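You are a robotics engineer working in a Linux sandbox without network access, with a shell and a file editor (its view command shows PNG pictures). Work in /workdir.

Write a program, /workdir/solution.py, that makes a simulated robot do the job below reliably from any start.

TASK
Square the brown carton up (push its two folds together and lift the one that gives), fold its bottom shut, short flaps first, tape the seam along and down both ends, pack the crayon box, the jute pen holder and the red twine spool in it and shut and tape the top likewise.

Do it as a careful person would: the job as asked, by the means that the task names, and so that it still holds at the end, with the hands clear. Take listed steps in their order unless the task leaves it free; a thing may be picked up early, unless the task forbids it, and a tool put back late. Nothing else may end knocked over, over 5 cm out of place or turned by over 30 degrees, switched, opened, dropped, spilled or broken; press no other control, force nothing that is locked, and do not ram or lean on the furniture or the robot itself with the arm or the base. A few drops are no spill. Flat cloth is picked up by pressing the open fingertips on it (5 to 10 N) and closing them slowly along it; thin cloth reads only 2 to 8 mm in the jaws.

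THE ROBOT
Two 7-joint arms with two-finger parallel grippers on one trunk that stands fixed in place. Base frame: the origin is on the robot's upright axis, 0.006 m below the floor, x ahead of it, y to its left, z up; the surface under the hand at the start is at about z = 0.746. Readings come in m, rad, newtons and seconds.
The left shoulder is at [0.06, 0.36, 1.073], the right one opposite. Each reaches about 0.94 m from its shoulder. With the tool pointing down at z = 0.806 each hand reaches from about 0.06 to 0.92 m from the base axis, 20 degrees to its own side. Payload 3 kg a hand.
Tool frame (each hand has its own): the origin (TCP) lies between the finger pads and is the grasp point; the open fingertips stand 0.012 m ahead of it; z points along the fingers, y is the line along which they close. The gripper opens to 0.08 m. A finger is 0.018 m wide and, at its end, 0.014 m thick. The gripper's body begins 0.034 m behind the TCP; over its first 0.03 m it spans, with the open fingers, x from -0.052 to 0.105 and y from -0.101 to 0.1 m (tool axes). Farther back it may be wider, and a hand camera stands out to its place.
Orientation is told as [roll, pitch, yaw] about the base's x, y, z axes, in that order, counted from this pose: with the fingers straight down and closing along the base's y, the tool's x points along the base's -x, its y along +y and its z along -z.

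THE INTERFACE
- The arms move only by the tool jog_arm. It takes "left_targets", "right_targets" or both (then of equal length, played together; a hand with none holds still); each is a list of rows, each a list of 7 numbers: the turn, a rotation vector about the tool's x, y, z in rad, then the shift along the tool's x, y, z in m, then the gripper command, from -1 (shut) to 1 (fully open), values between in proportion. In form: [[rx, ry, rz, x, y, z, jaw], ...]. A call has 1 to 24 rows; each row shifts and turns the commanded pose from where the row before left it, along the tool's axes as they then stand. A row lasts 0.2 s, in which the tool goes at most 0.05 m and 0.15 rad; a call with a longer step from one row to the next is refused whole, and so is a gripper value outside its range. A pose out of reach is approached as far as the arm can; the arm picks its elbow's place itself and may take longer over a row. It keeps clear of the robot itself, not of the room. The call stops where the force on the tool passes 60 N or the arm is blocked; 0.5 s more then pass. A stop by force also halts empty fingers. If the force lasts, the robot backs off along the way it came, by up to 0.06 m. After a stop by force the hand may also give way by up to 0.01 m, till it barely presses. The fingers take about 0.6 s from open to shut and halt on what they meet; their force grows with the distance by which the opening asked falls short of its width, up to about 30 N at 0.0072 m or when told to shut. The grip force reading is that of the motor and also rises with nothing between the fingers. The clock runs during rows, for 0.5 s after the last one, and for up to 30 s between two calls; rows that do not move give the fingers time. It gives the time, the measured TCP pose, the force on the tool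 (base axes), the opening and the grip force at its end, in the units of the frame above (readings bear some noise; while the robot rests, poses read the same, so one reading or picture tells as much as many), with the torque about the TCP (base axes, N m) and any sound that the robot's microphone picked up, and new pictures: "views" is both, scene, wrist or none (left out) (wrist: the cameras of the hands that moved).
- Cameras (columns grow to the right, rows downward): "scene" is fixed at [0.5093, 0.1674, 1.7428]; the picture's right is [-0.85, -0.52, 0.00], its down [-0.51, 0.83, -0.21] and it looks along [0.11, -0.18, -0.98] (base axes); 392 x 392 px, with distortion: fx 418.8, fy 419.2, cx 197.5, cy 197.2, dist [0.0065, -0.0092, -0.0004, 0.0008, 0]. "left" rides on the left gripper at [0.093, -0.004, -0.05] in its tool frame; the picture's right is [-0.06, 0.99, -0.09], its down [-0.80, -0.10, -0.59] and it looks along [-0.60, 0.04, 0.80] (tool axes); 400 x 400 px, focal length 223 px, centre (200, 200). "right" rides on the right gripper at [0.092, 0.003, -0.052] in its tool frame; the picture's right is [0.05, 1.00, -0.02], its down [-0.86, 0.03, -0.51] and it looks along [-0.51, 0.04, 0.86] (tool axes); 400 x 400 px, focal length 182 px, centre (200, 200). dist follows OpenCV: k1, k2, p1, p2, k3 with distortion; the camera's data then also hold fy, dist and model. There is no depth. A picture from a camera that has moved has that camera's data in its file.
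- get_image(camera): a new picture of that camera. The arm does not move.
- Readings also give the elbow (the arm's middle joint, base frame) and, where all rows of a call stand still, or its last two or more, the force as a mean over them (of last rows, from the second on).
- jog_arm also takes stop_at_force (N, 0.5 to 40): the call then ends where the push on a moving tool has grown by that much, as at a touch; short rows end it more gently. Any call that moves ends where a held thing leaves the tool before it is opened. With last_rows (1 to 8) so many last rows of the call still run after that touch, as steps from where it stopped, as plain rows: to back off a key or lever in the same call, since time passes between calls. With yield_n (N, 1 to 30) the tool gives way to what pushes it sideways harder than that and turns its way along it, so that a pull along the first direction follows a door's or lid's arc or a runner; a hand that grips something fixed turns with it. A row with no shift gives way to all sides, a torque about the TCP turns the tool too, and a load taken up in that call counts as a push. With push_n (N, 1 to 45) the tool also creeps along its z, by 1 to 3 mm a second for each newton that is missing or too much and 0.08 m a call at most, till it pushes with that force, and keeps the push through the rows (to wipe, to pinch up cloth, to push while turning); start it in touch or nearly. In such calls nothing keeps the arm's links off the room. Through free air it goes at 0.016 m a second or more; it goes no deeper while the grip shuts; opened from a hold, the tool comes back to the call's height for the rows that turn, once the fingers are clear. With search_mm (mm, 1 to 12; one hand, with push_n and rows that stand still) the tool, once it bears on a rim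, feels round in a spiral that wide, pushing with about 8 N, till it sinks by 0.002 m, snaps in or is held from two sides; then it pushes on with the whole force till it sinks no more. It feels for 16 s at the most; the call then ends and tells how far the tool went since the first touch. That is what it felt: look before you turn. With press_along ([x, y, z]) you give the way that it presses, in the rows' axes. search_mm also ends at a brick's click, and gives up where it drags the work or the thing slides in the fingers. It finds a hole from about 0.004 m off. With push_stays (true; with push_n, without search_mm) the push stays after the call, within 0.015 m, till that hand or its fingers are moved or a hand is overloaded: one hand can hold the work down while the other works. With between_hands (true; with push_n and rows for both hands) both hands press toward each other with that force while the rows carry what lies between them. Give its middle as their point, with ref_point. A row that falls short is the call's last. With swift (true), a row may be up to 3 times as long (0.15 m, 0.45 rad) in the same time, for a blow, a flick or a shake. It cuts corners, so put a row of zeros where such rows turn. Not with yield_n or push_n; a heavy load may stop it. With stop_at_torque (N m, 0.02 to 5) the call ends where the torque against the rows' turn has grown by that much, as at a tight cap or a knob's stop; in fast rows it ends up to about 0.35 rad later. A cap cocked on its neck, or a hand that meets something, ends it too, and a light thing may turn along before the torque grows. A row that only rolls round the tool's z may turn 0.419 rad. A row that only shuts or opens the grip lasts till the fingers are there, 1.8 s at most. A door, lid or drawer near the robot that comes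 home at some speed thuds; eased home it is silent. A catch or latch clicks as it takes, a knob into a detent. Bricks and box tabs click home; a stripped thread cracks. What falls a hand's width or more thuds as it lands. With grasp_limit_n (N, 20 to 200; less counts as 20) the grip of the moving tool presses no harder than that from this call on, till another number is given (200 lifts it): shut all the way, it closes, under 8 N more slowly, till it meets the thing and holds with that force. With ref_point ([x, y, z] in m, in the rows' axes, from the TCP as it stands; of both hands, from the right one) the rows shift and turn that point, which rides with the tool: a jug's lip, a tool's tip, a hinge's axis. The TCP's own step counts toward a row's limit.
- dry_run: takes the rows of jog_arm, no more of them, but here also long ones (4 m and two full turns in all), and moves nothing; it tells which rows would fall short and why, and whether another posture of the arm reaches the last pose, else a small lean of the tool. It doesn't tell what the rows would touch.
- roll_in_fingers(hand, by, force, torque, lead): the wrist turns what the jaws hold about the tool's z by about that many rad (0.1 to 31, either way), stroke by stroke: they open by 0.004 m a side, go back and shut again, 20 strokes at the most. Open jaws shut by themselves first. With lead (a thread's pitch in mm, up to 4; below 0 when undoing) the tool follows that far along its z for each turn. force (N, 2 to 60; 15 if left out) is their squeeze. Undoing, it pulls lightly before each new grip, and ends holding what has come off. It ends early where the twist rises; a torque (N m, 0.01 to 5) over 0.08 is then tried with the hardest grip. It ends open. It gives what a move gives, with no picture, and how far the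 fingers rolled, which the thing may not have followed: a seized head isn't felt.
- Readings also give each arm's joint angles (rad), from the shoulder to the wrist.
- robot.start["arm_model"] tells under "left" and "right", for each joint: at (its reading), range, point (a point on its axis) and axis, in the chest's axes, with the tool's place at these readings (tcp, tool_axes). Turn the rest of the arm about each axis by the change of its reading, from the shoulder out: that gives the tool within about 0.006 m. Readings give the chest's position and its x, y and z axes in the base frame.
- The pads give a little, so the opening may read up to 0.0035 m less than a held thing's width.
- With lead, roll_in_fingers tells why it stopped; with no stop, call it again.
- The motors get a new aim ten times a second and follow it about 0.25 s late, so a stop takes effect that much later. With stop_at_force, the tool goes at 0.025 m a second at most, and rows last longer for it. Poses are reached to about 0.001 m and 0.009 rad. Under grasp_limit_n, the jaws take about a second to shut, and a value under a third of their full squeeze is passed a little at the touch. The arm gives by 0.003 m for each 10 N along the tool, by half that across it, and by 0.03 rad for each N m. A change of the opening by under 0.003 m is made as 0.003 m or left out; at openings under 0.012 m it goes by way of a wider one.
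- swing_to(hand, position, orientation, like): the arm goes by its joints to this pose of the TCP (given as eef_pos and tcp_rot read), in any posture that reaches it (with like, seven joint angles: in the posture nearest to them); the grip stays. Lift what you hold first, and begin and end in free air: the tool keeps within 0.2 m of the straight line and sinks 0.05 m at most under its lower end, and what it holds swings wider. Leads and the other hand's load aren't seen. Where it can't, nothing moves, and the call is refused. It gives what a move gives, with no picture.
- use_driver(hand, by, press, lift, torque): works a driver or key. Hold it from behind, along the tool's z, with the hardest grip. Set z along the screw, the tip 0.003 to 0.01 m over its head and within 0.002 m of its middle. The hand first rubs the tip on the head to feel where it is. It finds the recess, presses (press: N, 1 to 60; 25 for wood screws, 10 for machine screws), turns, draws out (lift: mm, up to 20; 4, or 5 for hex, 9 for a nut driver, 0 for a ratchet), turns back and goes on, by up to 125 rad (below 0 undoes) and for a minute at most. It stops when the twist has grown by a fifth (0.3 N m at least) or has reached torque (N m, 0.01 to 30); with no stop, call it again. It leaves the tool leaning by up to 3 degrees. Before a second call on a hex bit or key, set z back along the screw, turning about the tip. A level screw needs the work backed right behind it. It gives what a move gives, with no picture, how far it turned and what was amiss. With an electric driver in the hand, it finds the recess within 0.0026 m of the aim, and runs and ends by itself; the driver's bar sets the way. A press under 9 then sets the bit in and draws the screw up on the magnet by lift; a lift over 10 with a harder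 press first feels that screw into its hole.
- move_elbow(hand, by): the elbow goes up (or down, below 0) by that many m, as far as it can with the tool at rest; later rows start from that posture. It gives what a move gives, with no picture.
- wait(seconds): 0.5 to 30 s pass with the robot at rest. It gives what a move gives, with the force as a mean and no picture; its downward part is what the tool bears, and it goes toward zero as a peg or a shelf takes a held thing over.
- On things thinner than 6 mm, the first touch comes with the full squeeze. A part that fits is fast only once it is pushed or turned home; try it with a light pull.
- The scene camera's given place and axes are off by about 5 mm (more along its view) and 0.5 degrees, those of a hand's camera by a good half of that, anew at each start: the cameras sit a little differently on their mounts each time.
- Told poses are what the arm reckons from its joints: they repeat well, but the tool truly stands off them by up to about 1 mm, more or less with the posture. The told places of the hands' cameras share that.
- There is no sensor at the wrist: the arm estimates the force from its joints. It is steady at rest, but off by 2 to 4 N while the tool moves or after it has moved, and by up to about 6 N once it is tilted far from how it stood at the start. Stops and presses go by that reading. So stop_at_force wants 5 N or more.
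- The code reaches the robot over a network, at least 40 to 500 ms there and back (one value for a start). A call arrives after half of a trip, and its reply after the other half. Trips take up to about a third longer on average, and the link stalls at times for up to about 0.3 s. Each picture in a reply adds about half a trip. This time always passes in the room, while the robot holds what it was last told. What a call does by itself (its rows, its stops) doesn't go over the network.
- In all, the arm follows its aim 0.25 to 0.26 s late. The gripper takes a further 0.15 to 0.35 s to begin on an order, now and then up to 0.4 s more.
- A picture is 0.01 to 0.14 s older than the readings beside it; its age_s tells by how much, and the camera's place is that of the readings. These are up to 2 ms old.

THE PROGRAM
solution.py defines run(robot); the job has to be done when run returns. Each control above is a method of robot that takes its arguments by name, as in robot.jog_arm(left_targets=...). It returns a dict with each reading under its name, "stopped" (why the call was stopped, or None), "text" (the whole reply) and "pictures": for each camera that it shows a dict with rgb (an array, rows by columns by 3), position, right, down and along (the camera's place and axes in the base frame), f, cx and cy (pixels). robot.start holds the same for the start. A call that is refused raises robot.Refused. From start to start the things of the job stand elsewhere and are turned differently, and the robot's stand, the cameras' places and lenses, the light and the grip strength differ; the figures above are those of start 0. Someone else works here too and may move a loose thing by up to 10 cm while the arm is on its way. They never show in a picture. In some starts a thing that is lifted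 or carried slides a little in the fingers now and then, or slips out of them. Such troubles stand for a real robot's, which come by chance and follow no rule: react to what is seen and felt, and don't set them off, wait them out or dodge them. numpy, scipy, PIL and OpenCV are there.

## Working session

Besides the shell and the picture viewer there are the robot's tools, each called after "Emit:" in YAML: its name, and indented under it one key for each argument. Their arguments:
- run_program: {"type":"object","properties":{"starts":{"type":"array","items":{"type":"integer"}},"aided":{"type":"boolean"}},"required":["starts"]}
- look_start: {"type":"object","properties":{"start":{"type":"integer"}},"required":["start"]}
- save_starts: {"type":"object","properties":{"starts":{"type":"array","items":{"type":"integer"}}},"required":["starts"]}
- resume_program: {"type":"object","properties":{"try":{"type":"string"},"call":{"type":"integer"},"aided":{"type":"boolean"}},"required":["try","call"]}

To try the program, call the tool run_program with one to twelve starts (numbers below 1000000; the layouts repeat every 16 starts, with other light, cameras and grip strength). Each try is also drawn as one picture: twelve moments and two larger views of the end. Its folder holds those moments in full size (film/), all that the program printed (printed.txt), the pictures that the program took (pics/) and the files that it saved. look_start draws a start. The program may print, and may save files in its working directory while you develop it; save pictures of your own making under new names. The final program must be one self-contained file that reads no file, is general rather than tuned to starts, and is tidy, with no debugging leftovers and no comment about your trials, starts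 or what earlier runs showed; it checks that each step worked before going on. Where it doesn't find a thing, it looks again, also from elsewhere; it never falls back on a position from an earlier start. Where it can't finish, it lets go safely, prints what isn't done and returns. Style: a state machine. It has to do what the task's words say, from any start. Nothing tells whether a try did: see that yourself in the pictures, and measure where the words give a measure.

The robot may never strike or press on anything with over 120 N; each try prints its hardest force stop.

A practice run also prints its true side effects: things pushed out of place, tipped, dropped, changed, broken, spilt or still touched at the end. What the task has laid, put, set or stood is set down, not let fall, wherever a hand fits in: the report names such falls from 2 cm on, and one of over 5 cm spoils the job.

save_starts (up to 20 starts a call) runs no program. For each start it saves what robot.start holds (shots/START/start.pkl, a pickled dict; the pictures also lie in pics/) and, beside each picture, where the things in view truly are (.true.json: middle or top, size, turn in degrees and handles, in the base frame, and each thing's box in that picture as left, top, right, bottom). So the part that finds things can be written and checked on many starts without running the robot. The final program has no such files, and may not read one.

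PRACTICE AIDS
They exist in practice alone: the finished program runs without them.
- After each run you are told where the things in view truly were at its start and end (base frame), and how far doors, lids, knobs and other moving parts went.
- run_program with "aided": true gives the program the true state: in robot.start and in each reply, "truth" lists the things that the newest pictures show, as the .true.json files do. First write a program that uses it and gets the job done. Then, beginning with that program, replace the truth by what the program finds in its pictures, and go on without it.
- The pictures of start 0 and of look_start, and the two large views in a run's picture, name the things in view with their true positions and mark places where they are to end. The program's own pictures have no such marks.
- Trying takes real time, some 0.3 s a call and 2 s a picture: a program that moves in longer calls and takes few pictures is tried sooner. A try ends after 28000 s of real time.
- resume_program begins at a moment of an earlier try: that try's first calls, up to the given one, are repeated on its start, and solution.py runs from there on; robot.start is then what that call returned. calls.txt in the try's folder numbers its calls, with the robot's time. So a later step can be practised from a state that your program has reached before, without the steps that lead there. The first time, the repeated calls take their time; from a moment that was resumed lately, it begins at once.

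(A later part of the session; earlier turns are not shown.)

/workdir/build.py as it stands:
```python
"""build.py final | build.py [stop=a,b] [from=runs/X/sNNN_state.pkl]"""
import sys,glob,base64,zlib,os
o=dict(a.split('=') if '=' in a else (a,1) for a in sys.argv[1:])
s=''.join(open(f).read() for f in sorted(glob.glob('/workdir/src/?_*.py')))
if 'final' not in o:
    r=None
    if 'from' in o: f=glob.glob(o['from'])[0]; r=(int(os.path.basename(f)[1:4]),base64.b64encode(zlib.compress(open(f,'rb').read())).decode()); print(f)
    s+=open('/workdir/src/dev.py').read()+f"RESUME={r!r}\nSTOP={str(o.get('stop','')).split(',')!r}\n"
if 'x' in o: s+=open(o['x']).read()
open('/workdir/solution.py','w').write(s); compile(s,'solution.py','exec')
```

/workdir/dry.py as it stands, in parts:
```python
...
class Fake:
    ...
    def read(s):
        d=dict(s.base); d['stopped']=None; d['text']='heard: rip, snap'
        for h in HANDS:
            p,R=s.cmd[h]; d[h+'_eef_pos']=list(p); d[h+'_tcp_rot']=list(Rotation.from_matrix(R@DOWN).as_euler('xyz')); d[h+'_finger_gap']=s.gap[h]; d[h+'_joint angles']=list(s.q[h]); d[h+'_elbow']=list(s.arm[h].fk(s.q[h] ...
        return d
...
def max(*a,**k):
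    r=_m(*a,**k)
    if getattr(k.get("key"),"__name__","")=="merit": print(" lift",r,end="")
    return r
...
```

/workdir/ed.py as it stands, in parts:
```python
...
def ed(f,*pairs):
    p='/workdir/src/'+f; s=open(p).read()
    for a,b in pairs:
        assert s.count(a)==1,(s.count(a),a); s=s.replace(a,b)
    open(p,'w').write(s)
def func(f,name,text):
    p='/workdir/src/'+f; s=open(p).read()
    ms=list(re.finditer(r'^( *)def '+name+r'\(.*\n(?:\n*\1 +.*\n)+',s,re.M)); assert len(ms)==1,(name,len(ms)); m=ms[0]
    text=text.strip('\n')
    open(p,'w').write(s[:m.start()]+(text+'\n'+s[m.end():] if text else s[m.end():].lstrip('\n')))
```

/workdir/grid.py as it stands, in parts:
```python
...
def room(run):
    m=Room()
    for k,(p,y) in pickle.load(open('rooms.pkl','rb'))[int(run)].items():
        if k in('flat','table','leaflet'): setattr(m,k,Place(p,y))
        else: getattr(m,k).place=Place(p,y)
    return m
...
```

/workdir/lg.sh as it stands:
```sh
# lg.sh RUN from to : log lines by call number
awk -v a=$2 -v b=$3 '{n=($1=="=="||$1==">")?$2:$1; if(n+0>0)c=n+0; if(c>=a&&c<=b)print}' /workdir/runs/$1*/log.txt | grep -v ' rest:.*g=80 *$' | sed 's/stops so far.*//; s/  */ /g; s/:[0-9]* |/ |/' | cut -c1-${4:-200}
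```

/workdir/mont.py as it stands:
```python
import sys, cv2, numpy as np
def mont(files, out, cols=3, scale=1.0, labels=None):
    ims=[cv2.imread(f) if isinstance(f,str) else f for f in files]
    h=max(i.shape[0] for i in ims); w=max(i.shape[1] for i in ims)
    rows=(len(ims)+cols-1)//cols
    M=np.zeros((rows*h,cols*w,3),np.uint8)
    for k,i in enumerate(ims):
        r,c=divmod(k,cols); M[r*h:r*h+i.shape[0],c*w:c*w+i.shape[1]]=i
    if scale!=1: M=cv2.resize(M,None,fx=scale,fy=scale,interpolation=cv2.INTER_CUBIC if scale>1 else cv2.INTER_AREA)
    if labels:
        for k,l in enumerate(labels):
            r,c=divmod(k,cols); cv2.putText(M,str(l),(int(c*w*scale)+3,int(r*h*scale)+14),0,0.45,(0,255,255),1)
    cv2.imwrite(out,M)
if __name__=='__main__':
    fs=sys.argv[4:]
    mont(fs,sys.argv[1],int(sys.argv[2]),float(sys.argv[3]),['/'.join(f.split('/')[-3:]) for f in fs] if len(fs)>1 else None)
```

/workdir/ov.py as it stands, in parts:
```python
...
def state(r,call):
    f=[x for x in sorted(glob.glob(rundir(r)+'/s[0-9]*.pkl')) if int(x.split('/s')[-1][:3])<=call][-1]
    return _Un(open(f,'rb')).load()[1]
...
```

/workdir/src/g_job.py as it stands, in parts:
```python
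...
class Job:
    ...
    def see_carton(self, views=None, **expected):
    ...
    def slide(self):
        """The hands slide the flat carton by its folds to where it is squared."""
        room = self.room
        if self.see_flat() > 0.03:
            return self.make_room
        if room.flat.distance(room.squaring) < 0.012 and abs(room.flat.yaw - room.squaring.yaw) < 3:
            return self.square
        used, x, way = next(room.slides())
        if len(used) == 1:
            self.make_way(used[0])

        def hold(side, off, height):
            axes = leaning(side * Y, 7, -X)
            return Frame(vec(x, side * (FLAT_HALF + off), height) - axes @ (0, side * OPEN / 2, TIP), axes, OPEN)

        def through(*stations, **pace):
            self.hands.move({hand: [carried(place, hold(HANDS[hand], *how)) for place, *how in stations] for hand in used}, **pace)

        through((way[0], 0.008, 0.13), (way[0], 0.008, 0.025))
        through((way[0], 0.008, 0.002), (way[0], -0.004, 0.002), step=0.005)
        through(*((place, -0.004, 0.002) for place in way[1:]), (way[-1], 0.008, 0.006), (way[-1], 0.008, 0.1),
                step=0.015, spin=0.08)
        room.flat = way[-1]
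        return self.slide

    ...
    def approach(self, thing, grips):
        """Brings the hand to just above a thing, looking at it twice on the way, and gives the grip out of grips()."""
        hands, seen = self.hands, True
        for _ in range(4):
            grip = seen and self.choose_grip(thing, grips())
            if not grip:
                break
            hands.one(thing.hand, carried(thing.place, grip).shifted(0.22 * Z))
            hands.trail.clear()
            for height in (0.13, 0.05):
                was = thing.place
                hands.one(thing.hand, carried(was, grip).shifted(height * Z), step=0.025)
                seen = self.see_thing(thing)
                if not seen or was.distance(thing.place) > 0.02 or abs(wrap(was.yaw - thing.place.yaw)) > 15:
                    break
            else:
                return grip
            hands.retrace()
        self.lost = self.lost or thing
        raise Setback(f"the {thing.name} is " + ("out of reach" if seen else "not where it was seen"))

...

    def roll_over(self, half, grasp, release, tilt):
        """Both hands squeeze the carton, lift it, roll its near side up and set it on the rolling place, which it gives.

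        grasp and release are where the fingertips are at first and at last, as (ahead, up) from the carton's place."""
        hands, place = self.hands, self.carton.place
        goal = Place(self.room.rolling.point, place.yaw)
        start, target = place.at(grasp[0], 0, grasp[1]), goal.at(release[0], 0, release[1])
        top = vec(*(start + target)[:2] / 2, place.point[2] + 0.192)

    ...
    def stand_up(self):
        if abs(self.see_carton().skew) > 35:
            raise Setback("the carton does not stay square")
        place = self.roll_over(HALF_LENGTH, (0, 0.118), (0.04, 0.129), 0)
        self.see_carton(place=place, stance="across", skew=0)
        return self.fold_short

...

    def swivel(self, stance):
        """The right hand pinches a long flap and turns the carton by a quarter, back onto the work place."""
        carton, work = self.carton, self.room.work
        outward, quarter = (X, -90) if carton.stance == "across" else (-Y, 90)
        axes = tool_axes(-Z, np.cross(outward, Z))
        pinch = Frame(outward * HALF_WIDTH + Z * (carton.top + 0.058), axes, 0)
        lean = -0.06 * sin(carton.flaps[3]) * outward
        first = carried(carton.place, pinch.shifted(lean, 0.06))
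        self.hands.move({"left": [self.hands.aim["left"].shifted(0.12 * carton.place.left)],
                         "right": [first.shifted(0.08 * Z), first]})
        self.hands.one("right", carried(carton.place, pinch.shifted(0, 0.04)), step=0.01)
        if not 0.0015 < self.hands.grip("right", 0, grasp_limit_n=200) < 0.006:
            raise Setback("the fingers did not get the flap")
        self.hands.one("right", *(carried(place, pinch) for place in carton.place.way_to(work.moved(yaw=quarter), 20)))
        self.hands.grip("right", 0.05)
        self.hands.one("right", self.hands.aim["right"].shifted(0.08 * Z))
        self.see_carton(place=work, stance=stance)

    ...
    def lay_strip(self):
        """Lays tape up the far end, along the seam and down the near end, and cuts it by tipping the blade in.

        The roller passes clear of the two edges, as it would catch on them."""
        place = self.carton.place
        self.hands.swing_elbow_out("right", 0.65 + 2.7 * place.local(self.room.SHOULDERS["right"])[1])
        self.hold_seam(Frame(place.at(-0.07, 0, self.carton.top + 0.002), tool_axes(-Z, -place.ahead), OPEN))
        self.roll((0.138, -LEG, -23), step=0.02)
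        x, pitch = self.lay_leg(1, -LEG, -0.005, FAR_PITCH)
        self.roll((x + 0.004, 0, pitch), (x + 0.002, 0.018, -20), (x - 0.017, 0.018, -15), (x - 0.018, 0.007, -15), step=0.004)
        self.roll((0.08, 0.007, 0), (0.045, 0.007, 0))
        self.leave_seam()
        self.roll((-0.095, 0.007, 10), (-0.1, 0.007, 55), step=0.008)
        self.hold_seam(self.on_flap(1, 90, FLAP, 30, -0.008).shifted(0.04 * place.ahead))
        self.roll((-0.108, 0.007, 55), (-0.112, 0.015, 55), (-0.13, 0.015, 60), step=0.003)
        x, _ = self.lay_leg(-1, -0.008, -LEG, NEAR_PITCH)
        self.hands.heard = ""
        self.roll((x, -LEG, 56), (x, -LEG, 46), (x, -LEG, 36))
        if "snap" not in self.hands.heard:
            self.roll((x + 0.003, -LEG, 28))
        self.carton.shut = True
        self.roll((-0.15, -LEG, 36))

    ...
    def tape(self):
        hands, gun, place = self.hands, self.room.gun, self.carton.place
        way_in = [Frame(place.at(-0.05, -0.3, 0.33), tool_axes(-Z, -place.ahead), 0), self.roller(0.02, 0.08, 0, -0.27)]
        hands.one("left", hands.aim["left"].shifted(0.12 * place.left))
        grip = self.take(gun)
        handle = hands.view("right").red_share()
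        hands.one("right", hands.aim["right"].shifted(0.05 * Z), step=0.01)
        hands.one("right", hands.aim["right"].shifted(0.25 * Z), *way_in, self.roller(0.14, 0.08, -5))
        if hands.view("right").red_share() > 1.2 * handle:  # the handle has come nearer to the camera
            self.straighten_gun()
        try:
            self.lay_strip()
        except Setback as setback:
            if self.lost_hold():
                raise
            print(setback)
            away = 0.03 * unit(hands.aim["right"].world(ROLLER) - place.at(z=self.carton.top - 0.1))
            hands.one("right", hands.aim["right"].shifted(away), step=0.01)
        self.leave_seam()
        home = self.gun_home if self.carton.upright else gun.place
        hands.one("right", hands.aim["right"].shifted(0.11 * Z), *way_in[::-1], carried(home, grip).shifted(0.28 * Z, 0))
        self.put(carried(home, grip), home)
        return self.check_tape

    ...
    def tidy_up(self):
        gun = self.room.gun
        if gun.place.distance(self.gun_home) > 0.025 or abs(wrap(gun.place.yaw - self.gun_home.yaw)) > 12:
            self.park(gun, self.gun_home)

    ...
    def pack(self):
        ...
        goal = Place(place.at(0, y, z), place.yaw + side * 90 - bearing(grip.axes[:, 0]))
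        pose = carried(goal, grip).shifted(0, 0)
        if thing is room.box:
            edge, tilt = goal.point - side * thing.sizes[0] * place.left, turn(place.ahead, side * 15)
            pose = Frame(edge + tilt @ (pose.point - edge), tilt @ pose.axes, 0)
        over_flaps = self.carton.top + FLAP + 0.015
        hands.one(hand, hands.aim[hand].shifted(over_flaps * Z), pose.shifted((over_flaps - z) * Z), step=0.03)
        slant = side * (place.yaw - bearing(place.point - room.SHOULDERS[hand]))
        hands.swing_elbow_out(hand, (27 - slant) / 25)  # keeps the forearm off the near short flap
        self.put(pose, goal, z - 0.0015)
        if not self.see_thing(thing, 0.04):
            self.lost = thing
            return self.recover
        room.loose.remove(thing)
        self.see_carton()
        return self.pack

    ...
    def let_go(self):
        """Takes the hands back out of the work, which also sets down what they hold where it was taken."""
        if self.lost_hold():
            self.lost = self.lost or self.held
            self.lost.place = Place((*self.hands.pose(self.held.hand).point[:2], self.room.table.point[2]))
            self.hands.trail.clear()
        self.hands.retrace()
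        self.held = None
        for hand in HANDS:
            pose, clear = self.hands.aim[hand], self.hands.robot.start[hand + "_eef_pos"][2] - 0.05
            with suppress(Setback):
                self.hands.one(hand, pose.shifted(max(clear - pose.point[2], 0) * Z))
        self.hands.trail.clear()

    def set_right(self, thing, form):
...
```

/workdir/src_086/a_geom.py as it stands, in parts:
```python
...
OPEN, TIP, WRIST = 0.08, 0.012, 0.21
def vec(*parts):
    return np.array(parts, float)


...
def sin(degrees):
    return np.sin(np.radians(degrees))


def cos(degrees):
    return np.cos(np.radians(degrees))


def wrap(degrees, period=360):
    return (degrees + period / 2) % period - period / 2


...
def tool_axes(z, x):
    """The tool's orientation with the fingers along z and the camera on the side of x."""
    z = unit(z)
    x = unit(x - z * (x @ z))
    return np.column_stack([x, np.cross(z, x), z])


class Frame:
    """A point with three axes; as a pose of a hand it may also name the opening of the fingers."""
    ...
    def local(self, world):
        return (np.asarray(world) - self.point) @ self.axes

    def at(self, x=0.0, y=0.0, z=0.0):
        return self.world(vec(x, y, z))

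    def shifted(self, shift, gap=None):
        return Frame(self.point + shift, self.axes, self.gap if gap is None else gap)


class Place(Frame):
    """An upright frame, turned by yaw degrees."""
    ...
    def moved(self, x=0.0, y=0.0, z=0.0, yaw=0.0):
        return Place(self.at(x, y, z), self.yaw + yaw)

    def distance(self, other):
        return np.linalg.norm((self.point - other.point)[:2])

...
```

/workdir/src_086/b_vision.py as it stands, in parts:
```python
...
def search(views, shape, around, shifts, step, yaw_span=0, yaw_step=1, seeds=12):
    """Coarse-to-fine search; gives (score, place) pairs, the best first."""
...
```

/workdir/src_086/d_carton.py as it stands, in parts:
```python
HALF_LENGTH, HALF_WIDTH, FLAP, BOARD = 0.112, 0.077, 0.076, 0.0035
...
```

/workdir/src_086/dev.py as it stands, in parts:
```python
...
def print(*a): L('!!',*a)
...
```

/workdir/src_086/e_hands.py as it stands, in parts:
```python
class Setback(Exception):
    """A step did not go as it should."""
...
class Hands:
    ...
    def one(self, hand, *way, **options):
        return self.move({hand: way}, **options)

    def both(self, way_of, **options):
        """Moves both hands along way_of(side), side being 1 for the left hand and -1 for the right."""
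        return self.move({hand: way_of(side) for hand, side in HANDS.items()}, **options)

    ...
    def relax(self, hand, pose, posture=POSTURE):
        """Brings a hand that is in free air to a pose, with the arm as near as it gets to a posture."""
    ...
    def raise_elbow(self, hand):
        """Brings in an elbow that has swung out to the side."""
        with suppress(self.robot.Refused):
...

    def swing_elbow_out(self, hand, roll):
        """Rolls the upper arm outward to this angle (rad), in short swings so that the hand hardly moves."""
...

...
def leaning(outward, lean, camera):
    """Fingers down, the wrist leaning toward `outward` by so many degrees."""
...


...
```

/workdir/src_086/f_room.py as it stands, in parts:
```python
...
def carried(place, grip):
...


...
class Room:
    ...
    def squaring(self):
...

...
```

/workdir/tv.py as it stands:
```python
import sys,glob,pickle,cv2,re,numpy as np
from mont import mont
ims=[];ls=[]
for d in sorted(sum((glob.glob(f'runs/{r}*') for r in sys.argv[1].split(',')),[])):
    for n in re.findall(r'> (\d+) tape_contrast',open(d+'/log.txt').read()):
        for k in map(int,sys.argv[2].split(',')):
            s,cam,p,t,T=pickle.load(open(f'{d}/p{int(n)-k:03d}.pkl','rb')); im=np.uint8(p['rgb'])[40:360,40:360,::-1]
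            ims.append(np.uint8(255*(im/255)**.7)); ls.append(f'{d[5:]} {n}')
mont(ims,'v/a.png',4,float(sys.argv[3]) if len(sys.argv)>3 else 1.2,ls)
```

```bash
cd /workdir && for d in runs/0[5-8]*; do [ -f $d/log.txt ] && grep fitted $d/log.txt | python3 -c "
import sys,re
for l in sys.stdin:
    m=re.search(r'moved (-?\d+),(-?\d+)',l)
    if m and max(abs(int(m[1])),abs(int(m[2])))>28: print('$d'[5:],l.strip()[:110]); break
"; done; echo; for d in runs/0[78]*; do grep -B4 -A1 " retrace" $d/log.txt | grep -A1 polish | grep retrace | cut -c1-120 | sed "s/^/${d#runs/}/"; done; cat src/d_carton.py
```

```text
070_start25 > 160 fitted 0.46 along 481,70,742/5.9 (90, 90, 48, 45) skew 3 moved 9,38 err 1,1
071_start40 > 442 fitted 0.08 along 511,-426,732/53.4 (0, -24, -39, -96) skew -2 moved -1,-123 err 44,-175
073_start40 > 216 fitted 0.16 along 676,-255,732/12.1 (90, 105, 48, 51) skew 3 moved 140,7 err -128,-26
085_start58 > 53 fitted 0.56 lying 554,-25,738/-14.4 (0, 0, 0, 0) skew 14 moved 4,-30 err -2,-6
085_start72 > 105 fitted 0.51 lying 505,-367,731/1.7 (0, 0, 0, 0) skew 14 moved -1,-29 err 1,-4
087_start104 > 258 fitted 0.43 along 709,-237,731/16.1 (84, 84, 105, 54) skew 2 moved 159,10 err 0,0

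070_start20  226 retrace:490 | l 624,340,894 F=0,1,0 g=72   spool:619,246,753/19
070_start20  232 retrace:490 | l 619,284,984 F=0,2,-1 g=72   
070_start20  390 retrace:490 | r 651,-409,980 F=-1,1,1 g=60   
070_start21  225 retrace:490 | l 709,259,987 F=0,-1,3 g=71   
071_start40  271 retrace:505 | r 782,-342,885 F=0,0,1 g=72   
071_start40  277 retrace:505 | r 736,-221,975 F=1,0,0 g=72   
071_start40  284 retrace:505 | r 785,-341,884 F=0,1,2 g=72   
071_start40  290 retrace:505 | r 736,-218,976 F=0,2,0 g=69   
071_start40  297 retrace:505 | r 784,-344,883 F=1,1,2 g=69   
071_start40  311 retrace:505 | r 741,-225,976 F=0,-1,1 g=71   
071_start40  318 retrace:505 | r 786,-341,886 F=0,1,1 g=71   
071_start40  324 retrace:505 | r 737,-221,975 F=1,0,-1 g=71   
071_start40  331 retrace:505 | r 784,-345,884 F=-2,0,0 g=71   
071_start40  337 retrace:505 | r 735,-221,976 F=0,0,-1 g=74   
071_start41  35 retrace:505 | l 538,219,933 F=-1,-1,-1 g=80   holder:477,216,777/162
071_start44  251 retrace:505 | l 649,433,932 F=3,2,-4 g=80   
077_start24  21 retrace:540 | r 566,-279,923 F=-1,0,-1 g=78   
077_start40  68 retrace:540 | r 748,-338,881 F=0,0,0 g=72   box:838,-301,742/-10
077_start40  74 retrace:540 | r 815,-309,972 F=-2,0,0 g=72   
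077_start41  35 retrace:540 | l 537,218,932 F=0,-1,-1 g=80   holder:563,278,777/165
082_start43  35 retrace:544 | l 594,403,930 F=0,-1,0 g=80   holder:563,493,771/36
082_start48  303 retrace:544 | l 595,359,910 F=0,0,2 g=73   spool:590,287,768/-57
082_start57  49 retrace:544 | l 487,128,905 F=-1,-1,-1 g=70   
085_start50  35 retrace:546 | l 596,232,900 F=0,1,0 g=72   spool:548,208,759/-37
085_start50  286 retrace:546 | l 583,345,990 F=0,2,-2 g=74   
087_start104  273 retrace:546 | r 245,-786,979 F=2,2,1 g=60   
087_start61  249 retrace:546 | l 781,220,897 F=0,-2,-2 g=72   box:883,217,756/-46
087_start64  342 retrace:546 | l 477,271,938 F=0,0,0 g=80   holder:485,174,781/65
HALF_LENGTH, HALF_WIDTH, FLAP, BOARD = 0.112, 0.077, 0.076, 0.0035
SHORT_HINGE, LONG_HINGE = 0.049, 0.053
WALLS = [(X, HALF_LENGTH, HALF_WIDTH, SHORT_HINGE), (-X, HALF_LENGTH, HALF_WIDTH, SHORT_HINGE),
         (Y, HALF_WIDTH, HALF_LENGTH, LONG_HINGE), (-Y, HALF_WIDTH, HALF_LENGTH, LONG_HINGE)]
SHORT, LONG = slice(0, 2), slice(2, 4)

# How the carton may stand: the way of its seam, and the way that the end which is being worked on faces.
STANCES = {"lying": (Y, -X), "across": (Y, Z), "along": (X, Z), "on end": (-Z, X)}


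@dataclass
class Carton:
    """The opened carton. Flap angles are in degrees, 0 straight and 90 shut, in the order of WALLS."""

    place: Place
    stance: str
    flaps: tuple = (0, 0, 0, 0)
    upright: bool = False
    skew: float = 0.0
    shut: bool = False

    @property
    def middle(self):
        if self.stance in ("lying", "on end"):
            return BOARD / 2 + (HALF_WIDTH if self.stance == "lying" else HALF_LENGTH)
        return LONG_HINGE + (BOARD / 2 if self.upright else FLAP)

    @property
    def top(self):
        return self.middle + LONG_HINGE + BOARD / 2

    @property
    def short_level(self):
        return 72 < min(self.flaps[SHORT]) < 120

    def panels(self):
        """The corners of the four flaps and then of the four walls, in the frame of the place."""
        flaps, walls = [], []
        for (normal, reach, half, hinge), angle in zip(WALLS, self.flaps):
            side, crease = np.cross(Z, normal), normal * (reach + 0.001) + Z * hinge
            tip = crease + FLAP * (Z * cos(angle) - normal * sin(angle))
            foot = crease - Z * (hinge + LONG_HINGE + (0 if self.upright else FLAP))
            for group, end, span in ((flaps, tip, side * (half - 0.002)), (walls, foot, side * (half + 0.001))):
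                group.append([crease - span, end - span, end + span, crease + span])
        seam, end = STANCES[self.stance]
        corners = np.array(flaps + walls) @ tool_axes(end, seam).T + Z * self.middle
        across = np.cross(end, seam)
        return corners + (corners @ across)[..., None] * (across * (cos(self.skew) - 1) + seam * sin(self.skew))

    def distance(self, points):
        """How far points are from the nearest wall or flap."""
        panels = self.panels()
        offsets = self.place.local(points)[..., None, :] - panels[:, 0]
        for side in (panels[:, 1] - panels[:, 0], panels[:, 3] - panels[:, 0]):
            offsets -= side * np.clip((offsets * side).sum(-1) / (side * side).sum(-1), 0, 1)[..., None]
        return np.linalg.norm(offsets, axis=-1).min(-1)

    def hull(self):
        return self.place.world(self.panels().reshape(-1, 3))

    def catches(self, point):
        """Whether what falls at this point goes into the carton, maybe down a spread flap."""
        return self.upright and (np.abs(self.place.local(point)[:2]) < (HALF_LENGTH, HALF_WIDTH + 0.06)).all()

    def shape(self, views, only=range(8), spacing=0.015):
        """For each view, the edges that it can see."""
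        panels = self.panels()
        probes = np.vstack([edges(panels[i], spacing, closed=i >= 4 and abs(self.flaps[i - 4]) > 25) for i in only])
        base, u, v = panels[:, 0], panels[:, 1] - panels[:, 0], panels[:, 3] - panels[:, 0]
        inverse = np.linalg.inv(np.stack([u, v, np.cross(u, v)], 1))
        start = (probes[None, :, :3] - base[:, None]) @ inverse
        shapes = []
        for view in views:
            rays = self.place.local(view.origin) - probes[:, :3]
            rays = (rays / np.linalg.norm(rays, axis=1, keepdims=True)) @ inverse
            length = -start[..., 2:] / (rays[..., 2:] + 1e-9)
            inside = (np.abs((start + rays * length)[..., :2] - 0.5) < 0.52).all(-1)
            shapes.append(probes[~(inside & (length[..., 0] > 0.008)).any(0)])
        return shapes

    def tape_contrast(self, views):
        """How much more orange the seam's line is than the board beside it, from down one end to down the other."""
        line = [(vec(x, 0, self.top), Z) for x in np.linspace(-0.1, 0.1, 11)]
        line += [(vec(end * (HALF_LENGTH + 0.002), 0, self.top - down), end * X) for end in (-1, 1) for down in (0.018, 0.032)]
        across = np.outer((-0.008, 0.008, -0.045, 0.045), Y)
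        contrast = np.zeros((len(line), len(views)))
        for (i, (point, normal)), (j, view) in product(enumerate(line), enumerate(views)):
            if unit(self.place.local(view.origin) - point) @ normal > 0.2:
                red, _, blue = view.sample(view.rgb, view.pixels(self.place.world(point + across))).T
                orange = np.log(np.maximum(red - blue, 0) + 10)
                contrast[i, j] = orange[:2].min() - orange[2:].mean()
        return contrast.max(1)

    def with_flap(self, index, angle):
        return replace(self, flaps=tuple(angle if i == index else old for i, old in enumerate(self.flaps)))

    def fitted(self, views):
        """The carton in this stance as the views show it, and how well they do."""
        near = square_grid(0.12, 0.12, 0.012)
        carton = replace(self, place=search(views, self.shape(views), self.place, near, 0.012, 42, 6)[0][1])
        for _ in range(2):
            if carton.stance == "lying":
                carton = max((replace(carton, skew=skew) for skew in range(-74, 76, 2)),
                             key=lambda c: match(views, c.shape(views), c.place, 1)[0])
            elif carton.stance != "on end":
                for i in () if carton.shut else (2, 3, 0, 1):
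                    carton = max((carton.with_flap(i, angle) for angle in (range(-30, 166, 3) if i < 2 else range(-99, 106, 3))),
                                 key=lambda c: match(views, c.shape(views, [i], 0.008), c.place, 1)[0]
                                 + 0.08 * (abs(c.flaps[i] - self.flaps[i]) < 25))
                carton = max((replace(carton, skew=skew, place=carton.place.moved(yaw=yaw))
                              for skew in range(-8, 9) for yaw in np.arange(-3, 3.1, 0.75)),
                             key=lambda c: match(views, c.shape(views), c.place)[0])
            score, place = search(views, carton.shape(views), carton.place, square_grid(0.02, 0.02, 0.004),
                                  0.004, 6, 2, seeds=3)[0]
            carton = replace(carton, place=place)
        return score, carton
```

```bash
cd /workdir && grep -n "snap" runs/087_start76/log.txt | cut -c1-150; python3 legs.py 087; cat legs.py | head -20
```

```text
137:  144 push_at:1468 | r 891,-85,979 F=2,2,-3 g=22 T=-0.29 snap  
156:  165 lay_strip:1510 | r 439,60,1046 e=-3,3,1 r=2 F=-6,3,-2 g=22 T=0.98 snap  gun:471,50,1027/-19/t90
356:  388 lay_strip:1510 | r 443,62,971 e=-5,2,1 r=2 F=-9,3,-2 g=22 T=1.26 snap  gun:475,54,953/-17/t90
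087_104 -0.64g2p -0.57g2r
087_61 -0.72g2pr +0.57g2pr
087_63 -0.89g2pr +0.65g2pr -0.73g2pr +0.65g2pr
087_64 -0.67g2pr +0.57g2pr -0.89g2pr +0.66g2pr
087_67 -0.80g2pr +0.62g2pr -0.67g2pr +0.63g2pr
087_69 -0.71g2pr +0.56g2pr -0.71g2pr +0.62g2pr
087_70 -0.65g2pr +0.71g2pr -0.73g2pr +0.54g2pr
087_71 -0.64g2pr +0.72g2pr -0.51g2pr +0.76g2pr
087_73 -0.81g2pr +0.81g2pr -0.69g2pr +0.61g2pr
087_76 -0.67g2r -0.58g2pr +0.70g2pr -0.63g2pr +0.64g2pr
087_78 -0.88g2pr +0.75g2pr -0.61g2pr +0.56g2pr
087_89 -0.72g2pr +0.69g2pr -0.69g2pr +0.46g2pr
import glob,re,sys
for d in sorted(sum((glob.glob(f'runs/{p}*') for p in sys.argv[1:]),[])):
    L=[l for l in open(d+'/log.txt')]; o=[]; i=0
    while i<len(L):
        if ' push_at' in L[i]:
            j=i
            while ' push_at' in L[j]: j+=1
            T=[float(re.search(r'T=(\S+)',l)[1]) for l in L[i:j] if 'T=' in l]
            o.append(f"{T[-1]-sum(T[:2])/2:+.2f}g{re.search(r'g=.(.)',L[j-1])[1]}"+'p'*any('rip' in l for l in L[i:j])+'r'*L[j].count('rip')); i=j
        i+=1
    print(d[5:].replace('start',''),*o)
```

```bash
cd /workdir && bash lg.sh 087_start76 134 167 150; python3 tv.py 087_start76 5 2 | tail -2
```

```text
 134 lay_strip | r 857,-74,1029 F=1,1,-4 g=22 T=-0.32 gun:860,-74,991/162/t90
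 135 push_at | r 881,-82,1002 F=1,2,-4 g=22 T=-0.18 gun:875,-79,965/163/t90
 136 push_at | r 877,-80,1002 F=2,2,-6 g=22 T=-0.20 gun:871,-78,964/163/t90
 137 push_at | r 875,-80,1002 F=2,2,-5 g=22 T=-0.26 
 138 push_at | r 873,-80,1002 F=3,1,-5 g=22 T=-0.53 
 139 push_at | r 873,-79,1002 F=5,0,-5 g=22 T=-0.86 
 140 lay_leg | r 873,-79,1041 F=4,0,-5 g=22 T=-0.53 rip gun:868,-77,1004/163/t90
 142 push_at | r 897,-87,980 F=0,-1,-4 g=22 T=-0.31 gun:886,-83,944/163/t90
 143 push_at | r 892,-85,980 F=1,0,-4 g=22 T=-0.31 gun:882,-81,944/163/t90
 144 push_at | r 891,-85,979 F=2,2,-3 g=22 T=-0.29 snap 
 145 push_at | r 890,-85,980 F=5,1,-4 g=22 T=-0.63 
 146 push_at | r 889,-85,980 F=6,0,-4 g=22 T=-0.89 rip 
 147 lay_leg | r 889,-85,1019 F=5,-1,-4 g=22 T=-0.71 rip gun:879,-81,983/163/t90
 149 lay_strip | r 806,-58,1096 e=0,0,4 r=1 F=0,1,3 g=22 T=0.14 rip gun:813,-59,1059/162/t90
 150 lay_strip | r 706,-26,1112 e=1,0,4 r=0 F=2,1,3 g=22 T=-0.04 rip, rip gun:723,-31,1078/156/t90
 151 leave_seam | l 634,249,1046 F=-1,0,-1 g=80 
 153 lay_strip | r 416,66,1063 F=1,1,-1 g=22 T=-0.73 rip, rip, rip, riprip, rip gun:452,55,1058/-18/t90
 154 hold_seam | l 669,-7,1002 F=1,0,-1 g=59 
 155 hold_seam | l 669,-7,939 e=0,0,7 r=0 F=-3,1,12 g=59 
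 156 lay_strip | r 376,79,1060 F=3,0,-5 g=22 T=-0.02 gun:413,68,1058/-18/t90
 157 push_at | r 364,83,1022 F=2,1,-4 g=22 T=-0.03 gun:400,71,1024/-18/t90
 158 push_at | r 367,82,1023 F=1,2,-4 g=22 T=-0.03 gun:404,71,1025/-18/t90
 159 push_at | r 369,81,1022 F=1,2,-4 g=22 T=0.07 
 160 push_at | r 370,81,1022 F=-2,3,-4 g=22 T=0.34 
 161 push_at | r 371,81,1023 F=-3,3,-4 g=22 T=0.46 rip 
 162 push_at | r 371,81,1022 F=-3,3,-4 g=22 T=0.50 gun:408,70,1024/-18/t90
 163 push_at | r 372,81,1023 e=-2,1,1 r=1 F=-4,3,-4 g=22 T=0.67 
 164 lay_leg | r 372,81,986 e=-2,2,1 r=1 F=-3,3,-3 g=22 T=0.36 rip gun:408,70,988/-18/t90
 165 lay_strip | r 439,60,1046 e=-3,3,1 r=2 F=-6,3,-2 g=22 T=0.98 snap gun:471,50,1027/-19/t90
 166 lay_strip | r 414,68,1046 F=3,1,-5 g=22 T=0.01 gun:447,57,1028/-19/t90
 167 leave_seam | l 634,248,1044 F=0,-2,-1 g=59 
```

View /workdir/v/a.png

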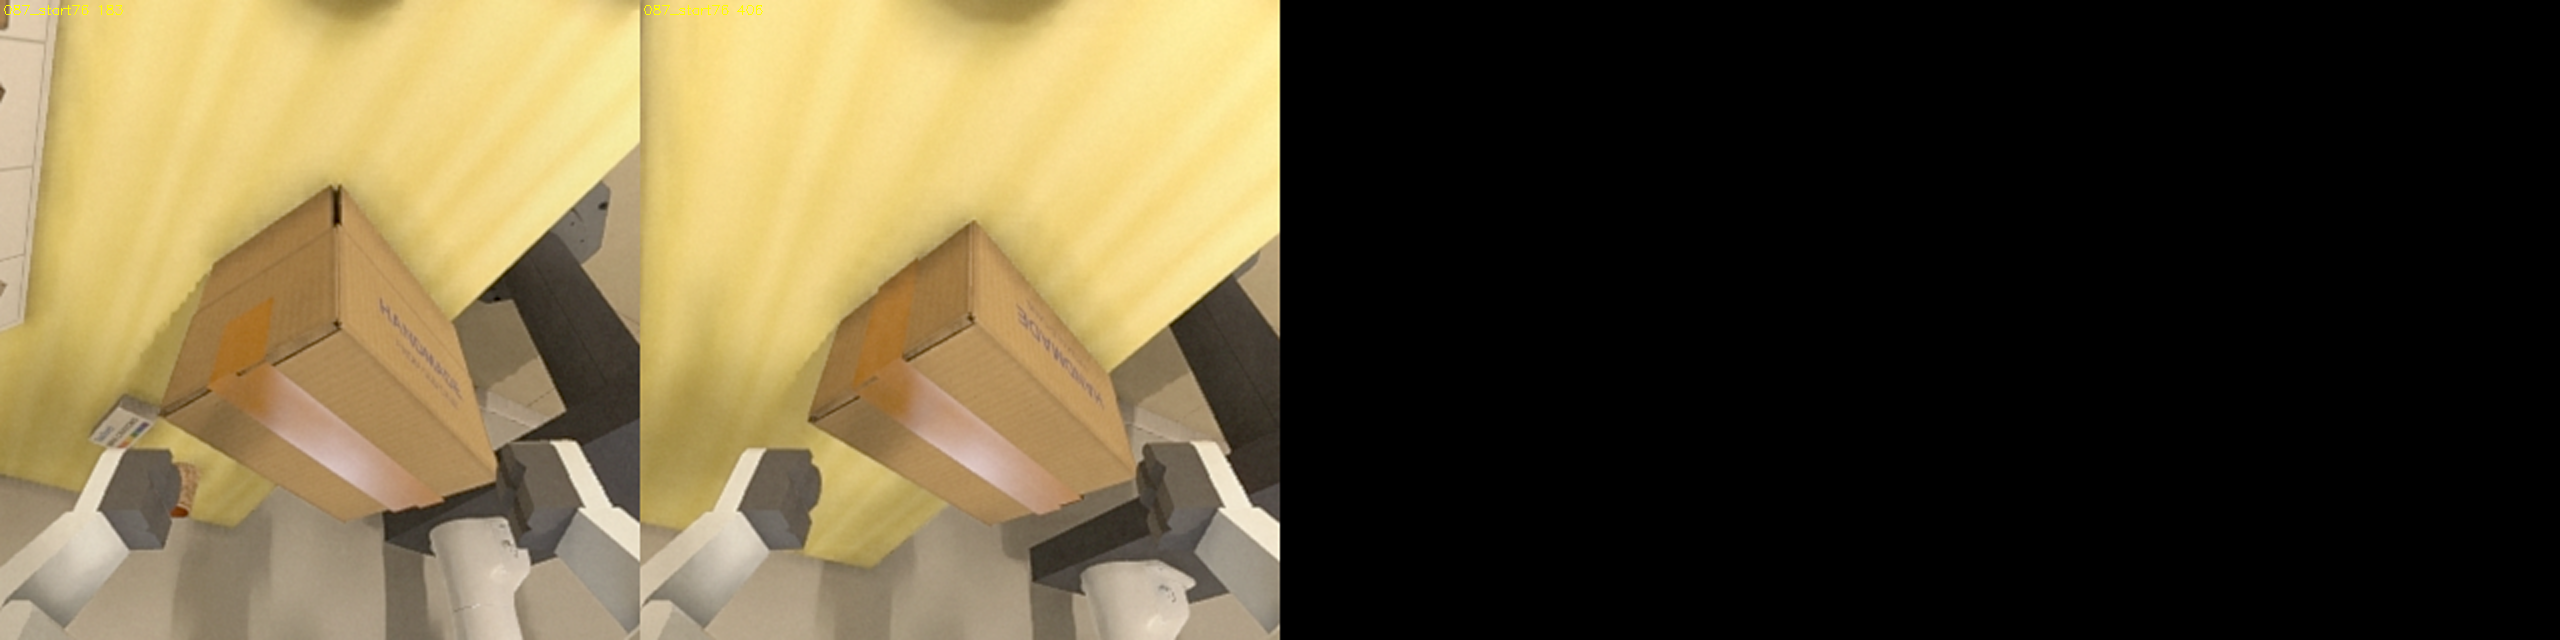

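```bash
cd /workdir && cat ed.py; cat > e1.py <<'E'
from ed import *
ed('g_job.py',
("""            hands.one(thing.hand, carried(thing.place, grip).shifted(0.22 * Z))
""","""            hands.one(thing.hand, carried(thing.place, grip).shifted(0.22 * Z))
            hands.raise_elbow(thing.hand)
"""),
("""        self.hands.swing_elbow_out("right", 0.65 + 2.7 * place.local(self.room.SHOULDERS["right"])[1])
""","""        cramped = 0.65 + 2.7 * place.local(self.room.SHOULDERS["right"])[1]
        self.hands.roll_upper_arm("right", least=cramped)  # keeps the forearm off the left hand
"""),
("""        self.roll((-0.095, 0.007, 10), (-0.1, 0.007, 55), step=0.008)
""","""        self.roll((-0.08, 0.007, 9), step=0.008)
        self.hands.roll_upper_arm("right", most=1 - 2.8 * cramped)  # keeps the shoulder off the gun's handle
        self.roll((-0.095, 0.007, 10), (-0.1, 0.007, 55), step=0.008)
"""),
("""hands.swing_elbow_out(hand, (27 - slant) / 25)""","""hands.roll_upper_arm(hand, least=(27 - slant) / 25)"""),
("""        try:
            self.lay_strip()
""","""        way_back = len(hands.trail)
        try:
            self.lay_strip()
"""),
("""            hands.one("right", hands.aim["right"].shifted(away), step=0.01)
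""","""            with suppress(Setback):
                hands.one("right", hands.aim["right"].shifted(away), step=0.01)
        del hands.trail[way_back:]
"""))
func('e_hands.py','swing_elbow_out','''    def roll_upper_arm(self, hand, least=-np.pi, most=np.pi):
        """Rolls the upper arm to within these angles (rad, outward), in short swings so that the hand hardly moves."""
        for _ in range(4):
            joints = np.array(self.state[hand + "_joint angles"])
            lack = np.clip(joints[2], least, most) - joints[2]
            if abs(lack) > 0.1:
                self.relax(hand, self.aim[hand], joints + np.clip(lack, -0.35, 0.35) * vec(-0.8, 0, 1, 0, -0.5, 0, 0))
''')
func('g_job.py','roll_over','''    def carry(self, half, grasp, release, tilt, goal=None):
        """Both hands squeeze the carton and carry it to a goal, or else roll its near side up onto the rolling place.

        grasp and release are where the fingertips are at first and at last, as (ahead, up) from the carton's place."""
        hands, place = self.hands, self.carton.place
        first_roll, height = (90, grasp[1] + 0.01) if goal else (0, 0.192)
        goal = goal or Place(self.room.rolling.point, place.yaw)
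        start, target = place.at(grasp[0], 0, grasp[1]), goal.at(release[0], 0, release[1])
        top = vec(*(start + target)[:2] / 2, place.point[2] + height)

        def squeeze(side, point, share, reach=half - 0.003):
            way, roll = place.moved(yaw=share * (goal.yaw - place.yaw)), max(first_roll, 90 * share)
            camera, dip = Z * sin(roll) - way.ahead * cos(roll), tilt * roll / 90
            axes = tool_axes(-side * way.left * cos(dip) - camera * sin(dip), camera)
            return Frame(point + side * way.left * (reach + 0.009 * sin(dip)) - axes @ (0, 0, TIP), axes, 0.03)

        def above(side, off, rise, lean):
            outward = side * place.left
            axes = leaning(outward, lean, -place.ahead * cos(first_roll) - outward * sin(first_roll))
            return Frame(start + (half + off) * outward + rise * Z, axes, 0.03)

        def beside(side, rise):
            return squeeze(side, start + rise * Z, 0, half + 0.025 + 0.12 * max(sin(-side * self.carton.skew), 0))

        hands.both(lambda side: [above(side, 0.11, 0.16, 0), above(side, 0.06, 0.14, 50)])
        hands.raise_elbow("left")
        hands.both(lambda side: [beside(side, 0.11)])
        hands.raise_elbow("left")
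        hands.both(lambda side: [beside(side, 0)])
        hands.both(lambda side: [squeeze(side, start, 0)], step=0.005)
        hands.both(lambda side: [squeeze(side, top, share) for share in np.linspace(0, 1, 10)]
                   + [squeeze(side, target + 0.01 * Z, 1)], step=0.02, spin=0.1)
        hands.both(lambda side: [squeeze(side, target, 1), squeeze(side, target, 1, half + 0.025)], step=0.004)
        hands.trail.clear()
        hands.both(lambda side: [squeeze(side, vec(*target[:2], place.point[2] + 0.28), 1, half + 0.035)])
        return goal
''')
s=open('src/g_job.py').read().replace('self.roll_over(','self.carry(')
s=s.replace('''    def swivel(self, stance):''','''    def bring_back(self):
        """Returns a carton that has been pushed off the work place."""
        hold = (0, min(self.carton.top - 0.018, 0.129))
        self.see_carton(place=self.carry(HALF_WIDTH, hold, hold, 8, self.room.work))
        return self.tape

    def swivel(self, stance):''')
s=s.replace('''        way_in = [Frame(place.at(-0.05, -0.3, 0.33)''','''        if place.distance(self.room.work) > 0.03 or abs(place.yaw - self.room.work.yaw) > 10:
            return self.bring_back
        way_in = [Frame(place.at(-0.05, -0.3, 0.33)''')
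open('src/g_job.py','w').write(s)
E
python3 e1.py; cat dryall.sh; bash dryall.sh 2>&1 | cut -c1-420; for d in runs/08[257]*; do awk '/choose_work/{w=$5} /fitted/{f=$6} /^== .* tape /{print w,f}' $d/log.txt; done | python3 -c "
import sys,re,numpy as np
a=np.array([[float(x) for x in re.split('[ ,/]',l.strip())] for l in sys.stdin]); d=a[:,4:]-a[:,:4]; print(np.sort(np.hypot(d[:,0],d[:,1])).round()[-20:],np.sort(abs(d[:,3]))[-20:])"
```

```text
"""tiny edit helper: ed(file,(old,new),...) ; func(file,name,text) replaces a def"""
import re
def ed(f,*pairs):
    p='/workdir/src/'+f; s=open(p).read()
    for a,b in pairs:
        assert s.count(a)==1,(s.count(a),a); s=s.replace(a,b)
    open(p,'w').write(s)
def func(f,name,text):
    p='/workdir/src/'+f; s=open(p).read()
    ms=list(re.finditer(r'^( *)def '+name+r'\(.*\n(?:\n*\1 +.*\n)+',s,re.M)); assert len(ms)==1,(name,len(ms)); m=ms[0]
    text=text.strip('\n')
    open(p,'w').write(s[:m.start()]+(text+'\n'+s[m.end():] if text else s[m.end():].lstrip('\n')))
cd /workdir; for n in ${@:-$(seq 0 15)}; do (OMP_NUM_THREADS=1 python3 dry.py $n > /tmp/dry$n.txt 2>&1) & done; wait; for n in ${@:-$(seq 0 15)}; do cat /tmp/dry$n.txt; done | sed 's/  */ /g; s/make_room //g; s/feel_table //' | cut -c1-520

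# 0 work [554 4 746]/-4; lift 0.085 gun[ 500 -422 746]/-50; lift 0.02 holder[477 270 746]/-3; lift 0.02 spool[616 352 746]/-3; lift 0.02 box[747 270 746]/89;
# 1 work [549 0 746]/-2; lift 0.085 gun[ 536 -377 746]/-30; lift 0.02 holder[513 449 746]/-3;
# 2 work [544 0 738]/-4; lift 0.02 holder[469 265 738]/-5; lift 0.02 spool[612 342 738]/-5; lift 0.02 box[738 240 738]/-13;
# 3 work [580 9 734]/-8; lift 0.085 gun[ 737 -330 734]/-30;
# 4 work [585 -10 730]/-8; lift 0.085 gun[ 644 -405 730]/-10; lift 0.02 holder[508 266 730]/1;
# 5 work [534 -5 742]/-4; lift 0.085 gun[ 581 -508 742]/30; lift 0.02 holder[705 401 742]/-3; tape rq4=-1@lay_leg:7;
# 6 work [499 15 730]/-6; lift 0.085 gun[ 467 -359 730]/-30; stand_up lwall=-62@carry:26 lq2=-5@carry:26;
# 7 work [514 -10 734]/-10; lift 0.085 gun[ 526 -367 734]/-10; lift 0.02 holder[418 334 734]/-5; lift 0.02 box[700 280 734]/77;
# 8 rq4=-0@feel_table:5 work [ 554 -260 730]/2; lift 0.085 gun[ 239 -779 730]/-50; lift 0.02 holder[ 255 -639 730]/-38; lift 0.02 spool[ 735 -177 730]/-38; lift 0.15 box[ 479 -912 730]/-10; stand_up lsill=-19@carry:32; tape rq4=-2@lay_leg:7; tip_on_end lsill=-19@carry:26; pack rsill=-32@approach:7; tape rleaf=-27@lay_leg:7;
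# 9 work [464 30 738]/-6; lift 0.085 gun[ 528 -525 738]/40; lift 0.02 holder[400 312 738]/-5; lift 0.02 spool[654 96 738]/-5; lift 0.02 box[697 258 738]/42; stand_up lwall=-156@carry:26 lsill=-93@carry:26 lq3=-1@rest:5 lq2=-5@carry:26; fold_short lwall=-140@fold_short:14 lsill=-50@fold_short:14; turn_along lwall=-142@swivel:8 lsill=-58@swivel:8; fold_long lwall=-135@fold_long:6 lsill=-35@fold_long:6; tape lwall=-143@
# 10 work [554 9 738]/-14; lift 0.085 gun[ 696 -301 738]/-10;
# 11 work [565 -5 738]/-4; lift 0.085 gun[ 686 -346 738]/20; lift 0.02 holder[606 444 738]/4;
# 12 work [629 0 738]/-18; lift 0.02 box[756 358 738]/82; lift 0.02 holder[628 453 738]/4;
# 13 work [605 -15 742]/-12; lift 0.02 holder[578 339 742]/-5; lift 0.02 spool[714 342 742]/-5;
# 14 work [519 19 738]/0; lift 0.085 gun[ 587 -369 738]/10; stand_up lwall=-76@carry:26 lq2=-5@carry:26; fold_short lwall=-45@fold_short:14; turn_along lwall=-65@swivel:8; fold_long lwall=-39@fold_long:6; tape lwall=-66@tape:5 rq4=-1@lay_leg:7;
# 15 work [590 0 734]/-10; lift 0.085 gun[ 648 -365 734]/10; lift 0.02 spool[534 265 734]/-1;
[  4.   4.   4.   4.   4.   5.   5.   5.   5.   6.   6.   7.   7.   7.
   8.   8. 153. 154. 154. 154.] [ 1.8  1.9  1.9  1.9  1.9  2.   2.   2.1  2.1  2.2  2.4  2.6  2.9  3.1
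  3.5  3.5 13.1 13.1 13.4 13.4]
```

```bash
cd /workdir && python3 - <<'E'
from ed import *
ed('g_job.py',
("""        if place.distance(self.room.work) > 0.03 or abs(place.yaw - self.room.work.yaw) > 10:
""","""        if not place.near(self.room.work, 0.03, 10):
"""),
("""        self.see_carton(place=self.carry(HALF_WIDTH, hold, hold, 8, self.room.work))
""","""        if not self.see_carton(place=self.carry(HALF_WIDTH, hold, hold, 8, work)).place.near(work, 0.03, 10):
            raise Setback("the carton did not come along")
"""),
("hold = (0, min(self.carton.top - 0.018, 0.129))","work, hold = self.room.work, (0, min(self.carton.top - 0.018, 0.129))"),
("room.flat.distance(room.squaring) < 0.012 and abs(room.flat.yaw - room.squaring.yaw) < 3","room.flat.near(room.squaring, 0.012, 3)"),
("if not seen or was.distance(thing.place) > 0.02 or abs(wrap(was.yaw - thing.place.yaw)) > 15:","if not (seen and was.near(thing.place, 0.02, 15)):"),
("if gun.place.distance(self.gun_home) > 0.025 or abs(wrap(gun.place.yaw - self.gun_home.yaw)) > 12:","if not gun.place.near(self.gun_home, 0.025, 12):"))
E
cat src/a_geom.py
```

```text
from collections import Counter
from contextlib import suppress
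from dataclasses import dataclass, replace
from itertools import cycle, product

import cv2
import numpy as np
from scipy.optimize import minimize
from scipy.spatial.transform import Rotation

X, Y, Z = np.eye(3)
DOWN = np.diag([-1.0, 1.0, -1.0])
HANDS = {"left": 1, "right": -1}
OPEN, TIP, WRIST = 0.08, 0.012, 0.21


def vec(*parts):
    return np.array(parts, float)


def unit(v):
    return v / np.linalg.norm(v)


def sin(degrees):
    return np.sin(np.radians(degrees))


def cos(degrees):
    return np.cos(np.radians(degrees))


def wrap(degrees, period=360):
    return (degrees + period / 2) % period - period / 2


def bearing(v):
    return np.degrees(np.arctan2(v[1], v[0]))


def toward(degrees):
    return vec(cos(degrees), sin(degrees), 0)


def turn(axis, degrees):
    return Rotation.from_rotvec(unit(axis) * np.radians(degrees)).as_matrix()


def tool_axes(z, x):
    """The tool's orientation with the fingers along z and the camera on the side of x."""
    z = unit(z)
    x = unit(x - z * (x @ z))
    return np.column_stack([x, np.cross(z, x), z])


class Frame:
    """A point with three axes; as a pose of a hand it may also name the opening of the fingers."""

    def __init__(self, point, axes, gap=None):
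        self.point, self.axes, self.gap = np.array(point, float), axes, gap

    def world(self, local):
        return self.point + np.asarray(local) @ self.axes.T

    def local(self, world):
        return (np.asarray(world) - self.point) @ self.axes

    def at(self, x=0.0, y=0.0, z=0.0):
        return self.world(vec(x, y, z))

    def shifted(self, shift, gap=None):
        return Frame(self.point + shift, self.axes, self.gap if gap is None else gap)


class Place(Frame):
    """An upright frame, turned by yaw degrees."""

    def __init__(self, point, yaw=0.0):
        self.yaw, self.ahead, self.left = float(yaw), toward(yaw), toward(yaw + 90)
        super().__init__(point, np.column_stack([self.ahead, self.left, Z]))

    def moved(self, x=0.0, y=0.0, z=0.0, yaw=0.0):
        return Place(self.at(x, y, z), self.yaw + yaw)

    def distance(self, other):
        return np.linalg.norm((self.point - other.point)[:2])

    def way_to(self, other, steps=10):
        return [Place(self.point + (other.point - self.point) * k, self.yaw + wrap(other.yaw - self.yaw) * k)
                for k in np.arange(1, steps + 1) / steps]
```

```bash
cd /workdir && python3 - <<'E'
from ed import *
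ed('a_geom.py',("""    def way_to(""","""    def near(self, other, distance, degrees):
        return self.distance(other) < distance and abs(wrap(self.yaw - other.yaw)) < degrees

    def way_to("""))
E
python3 build.py from=runs/087_start104/s267_tape.pkl stop=tip_on_end
```

```text
runs/087_start104/s267_tape.pkl
```

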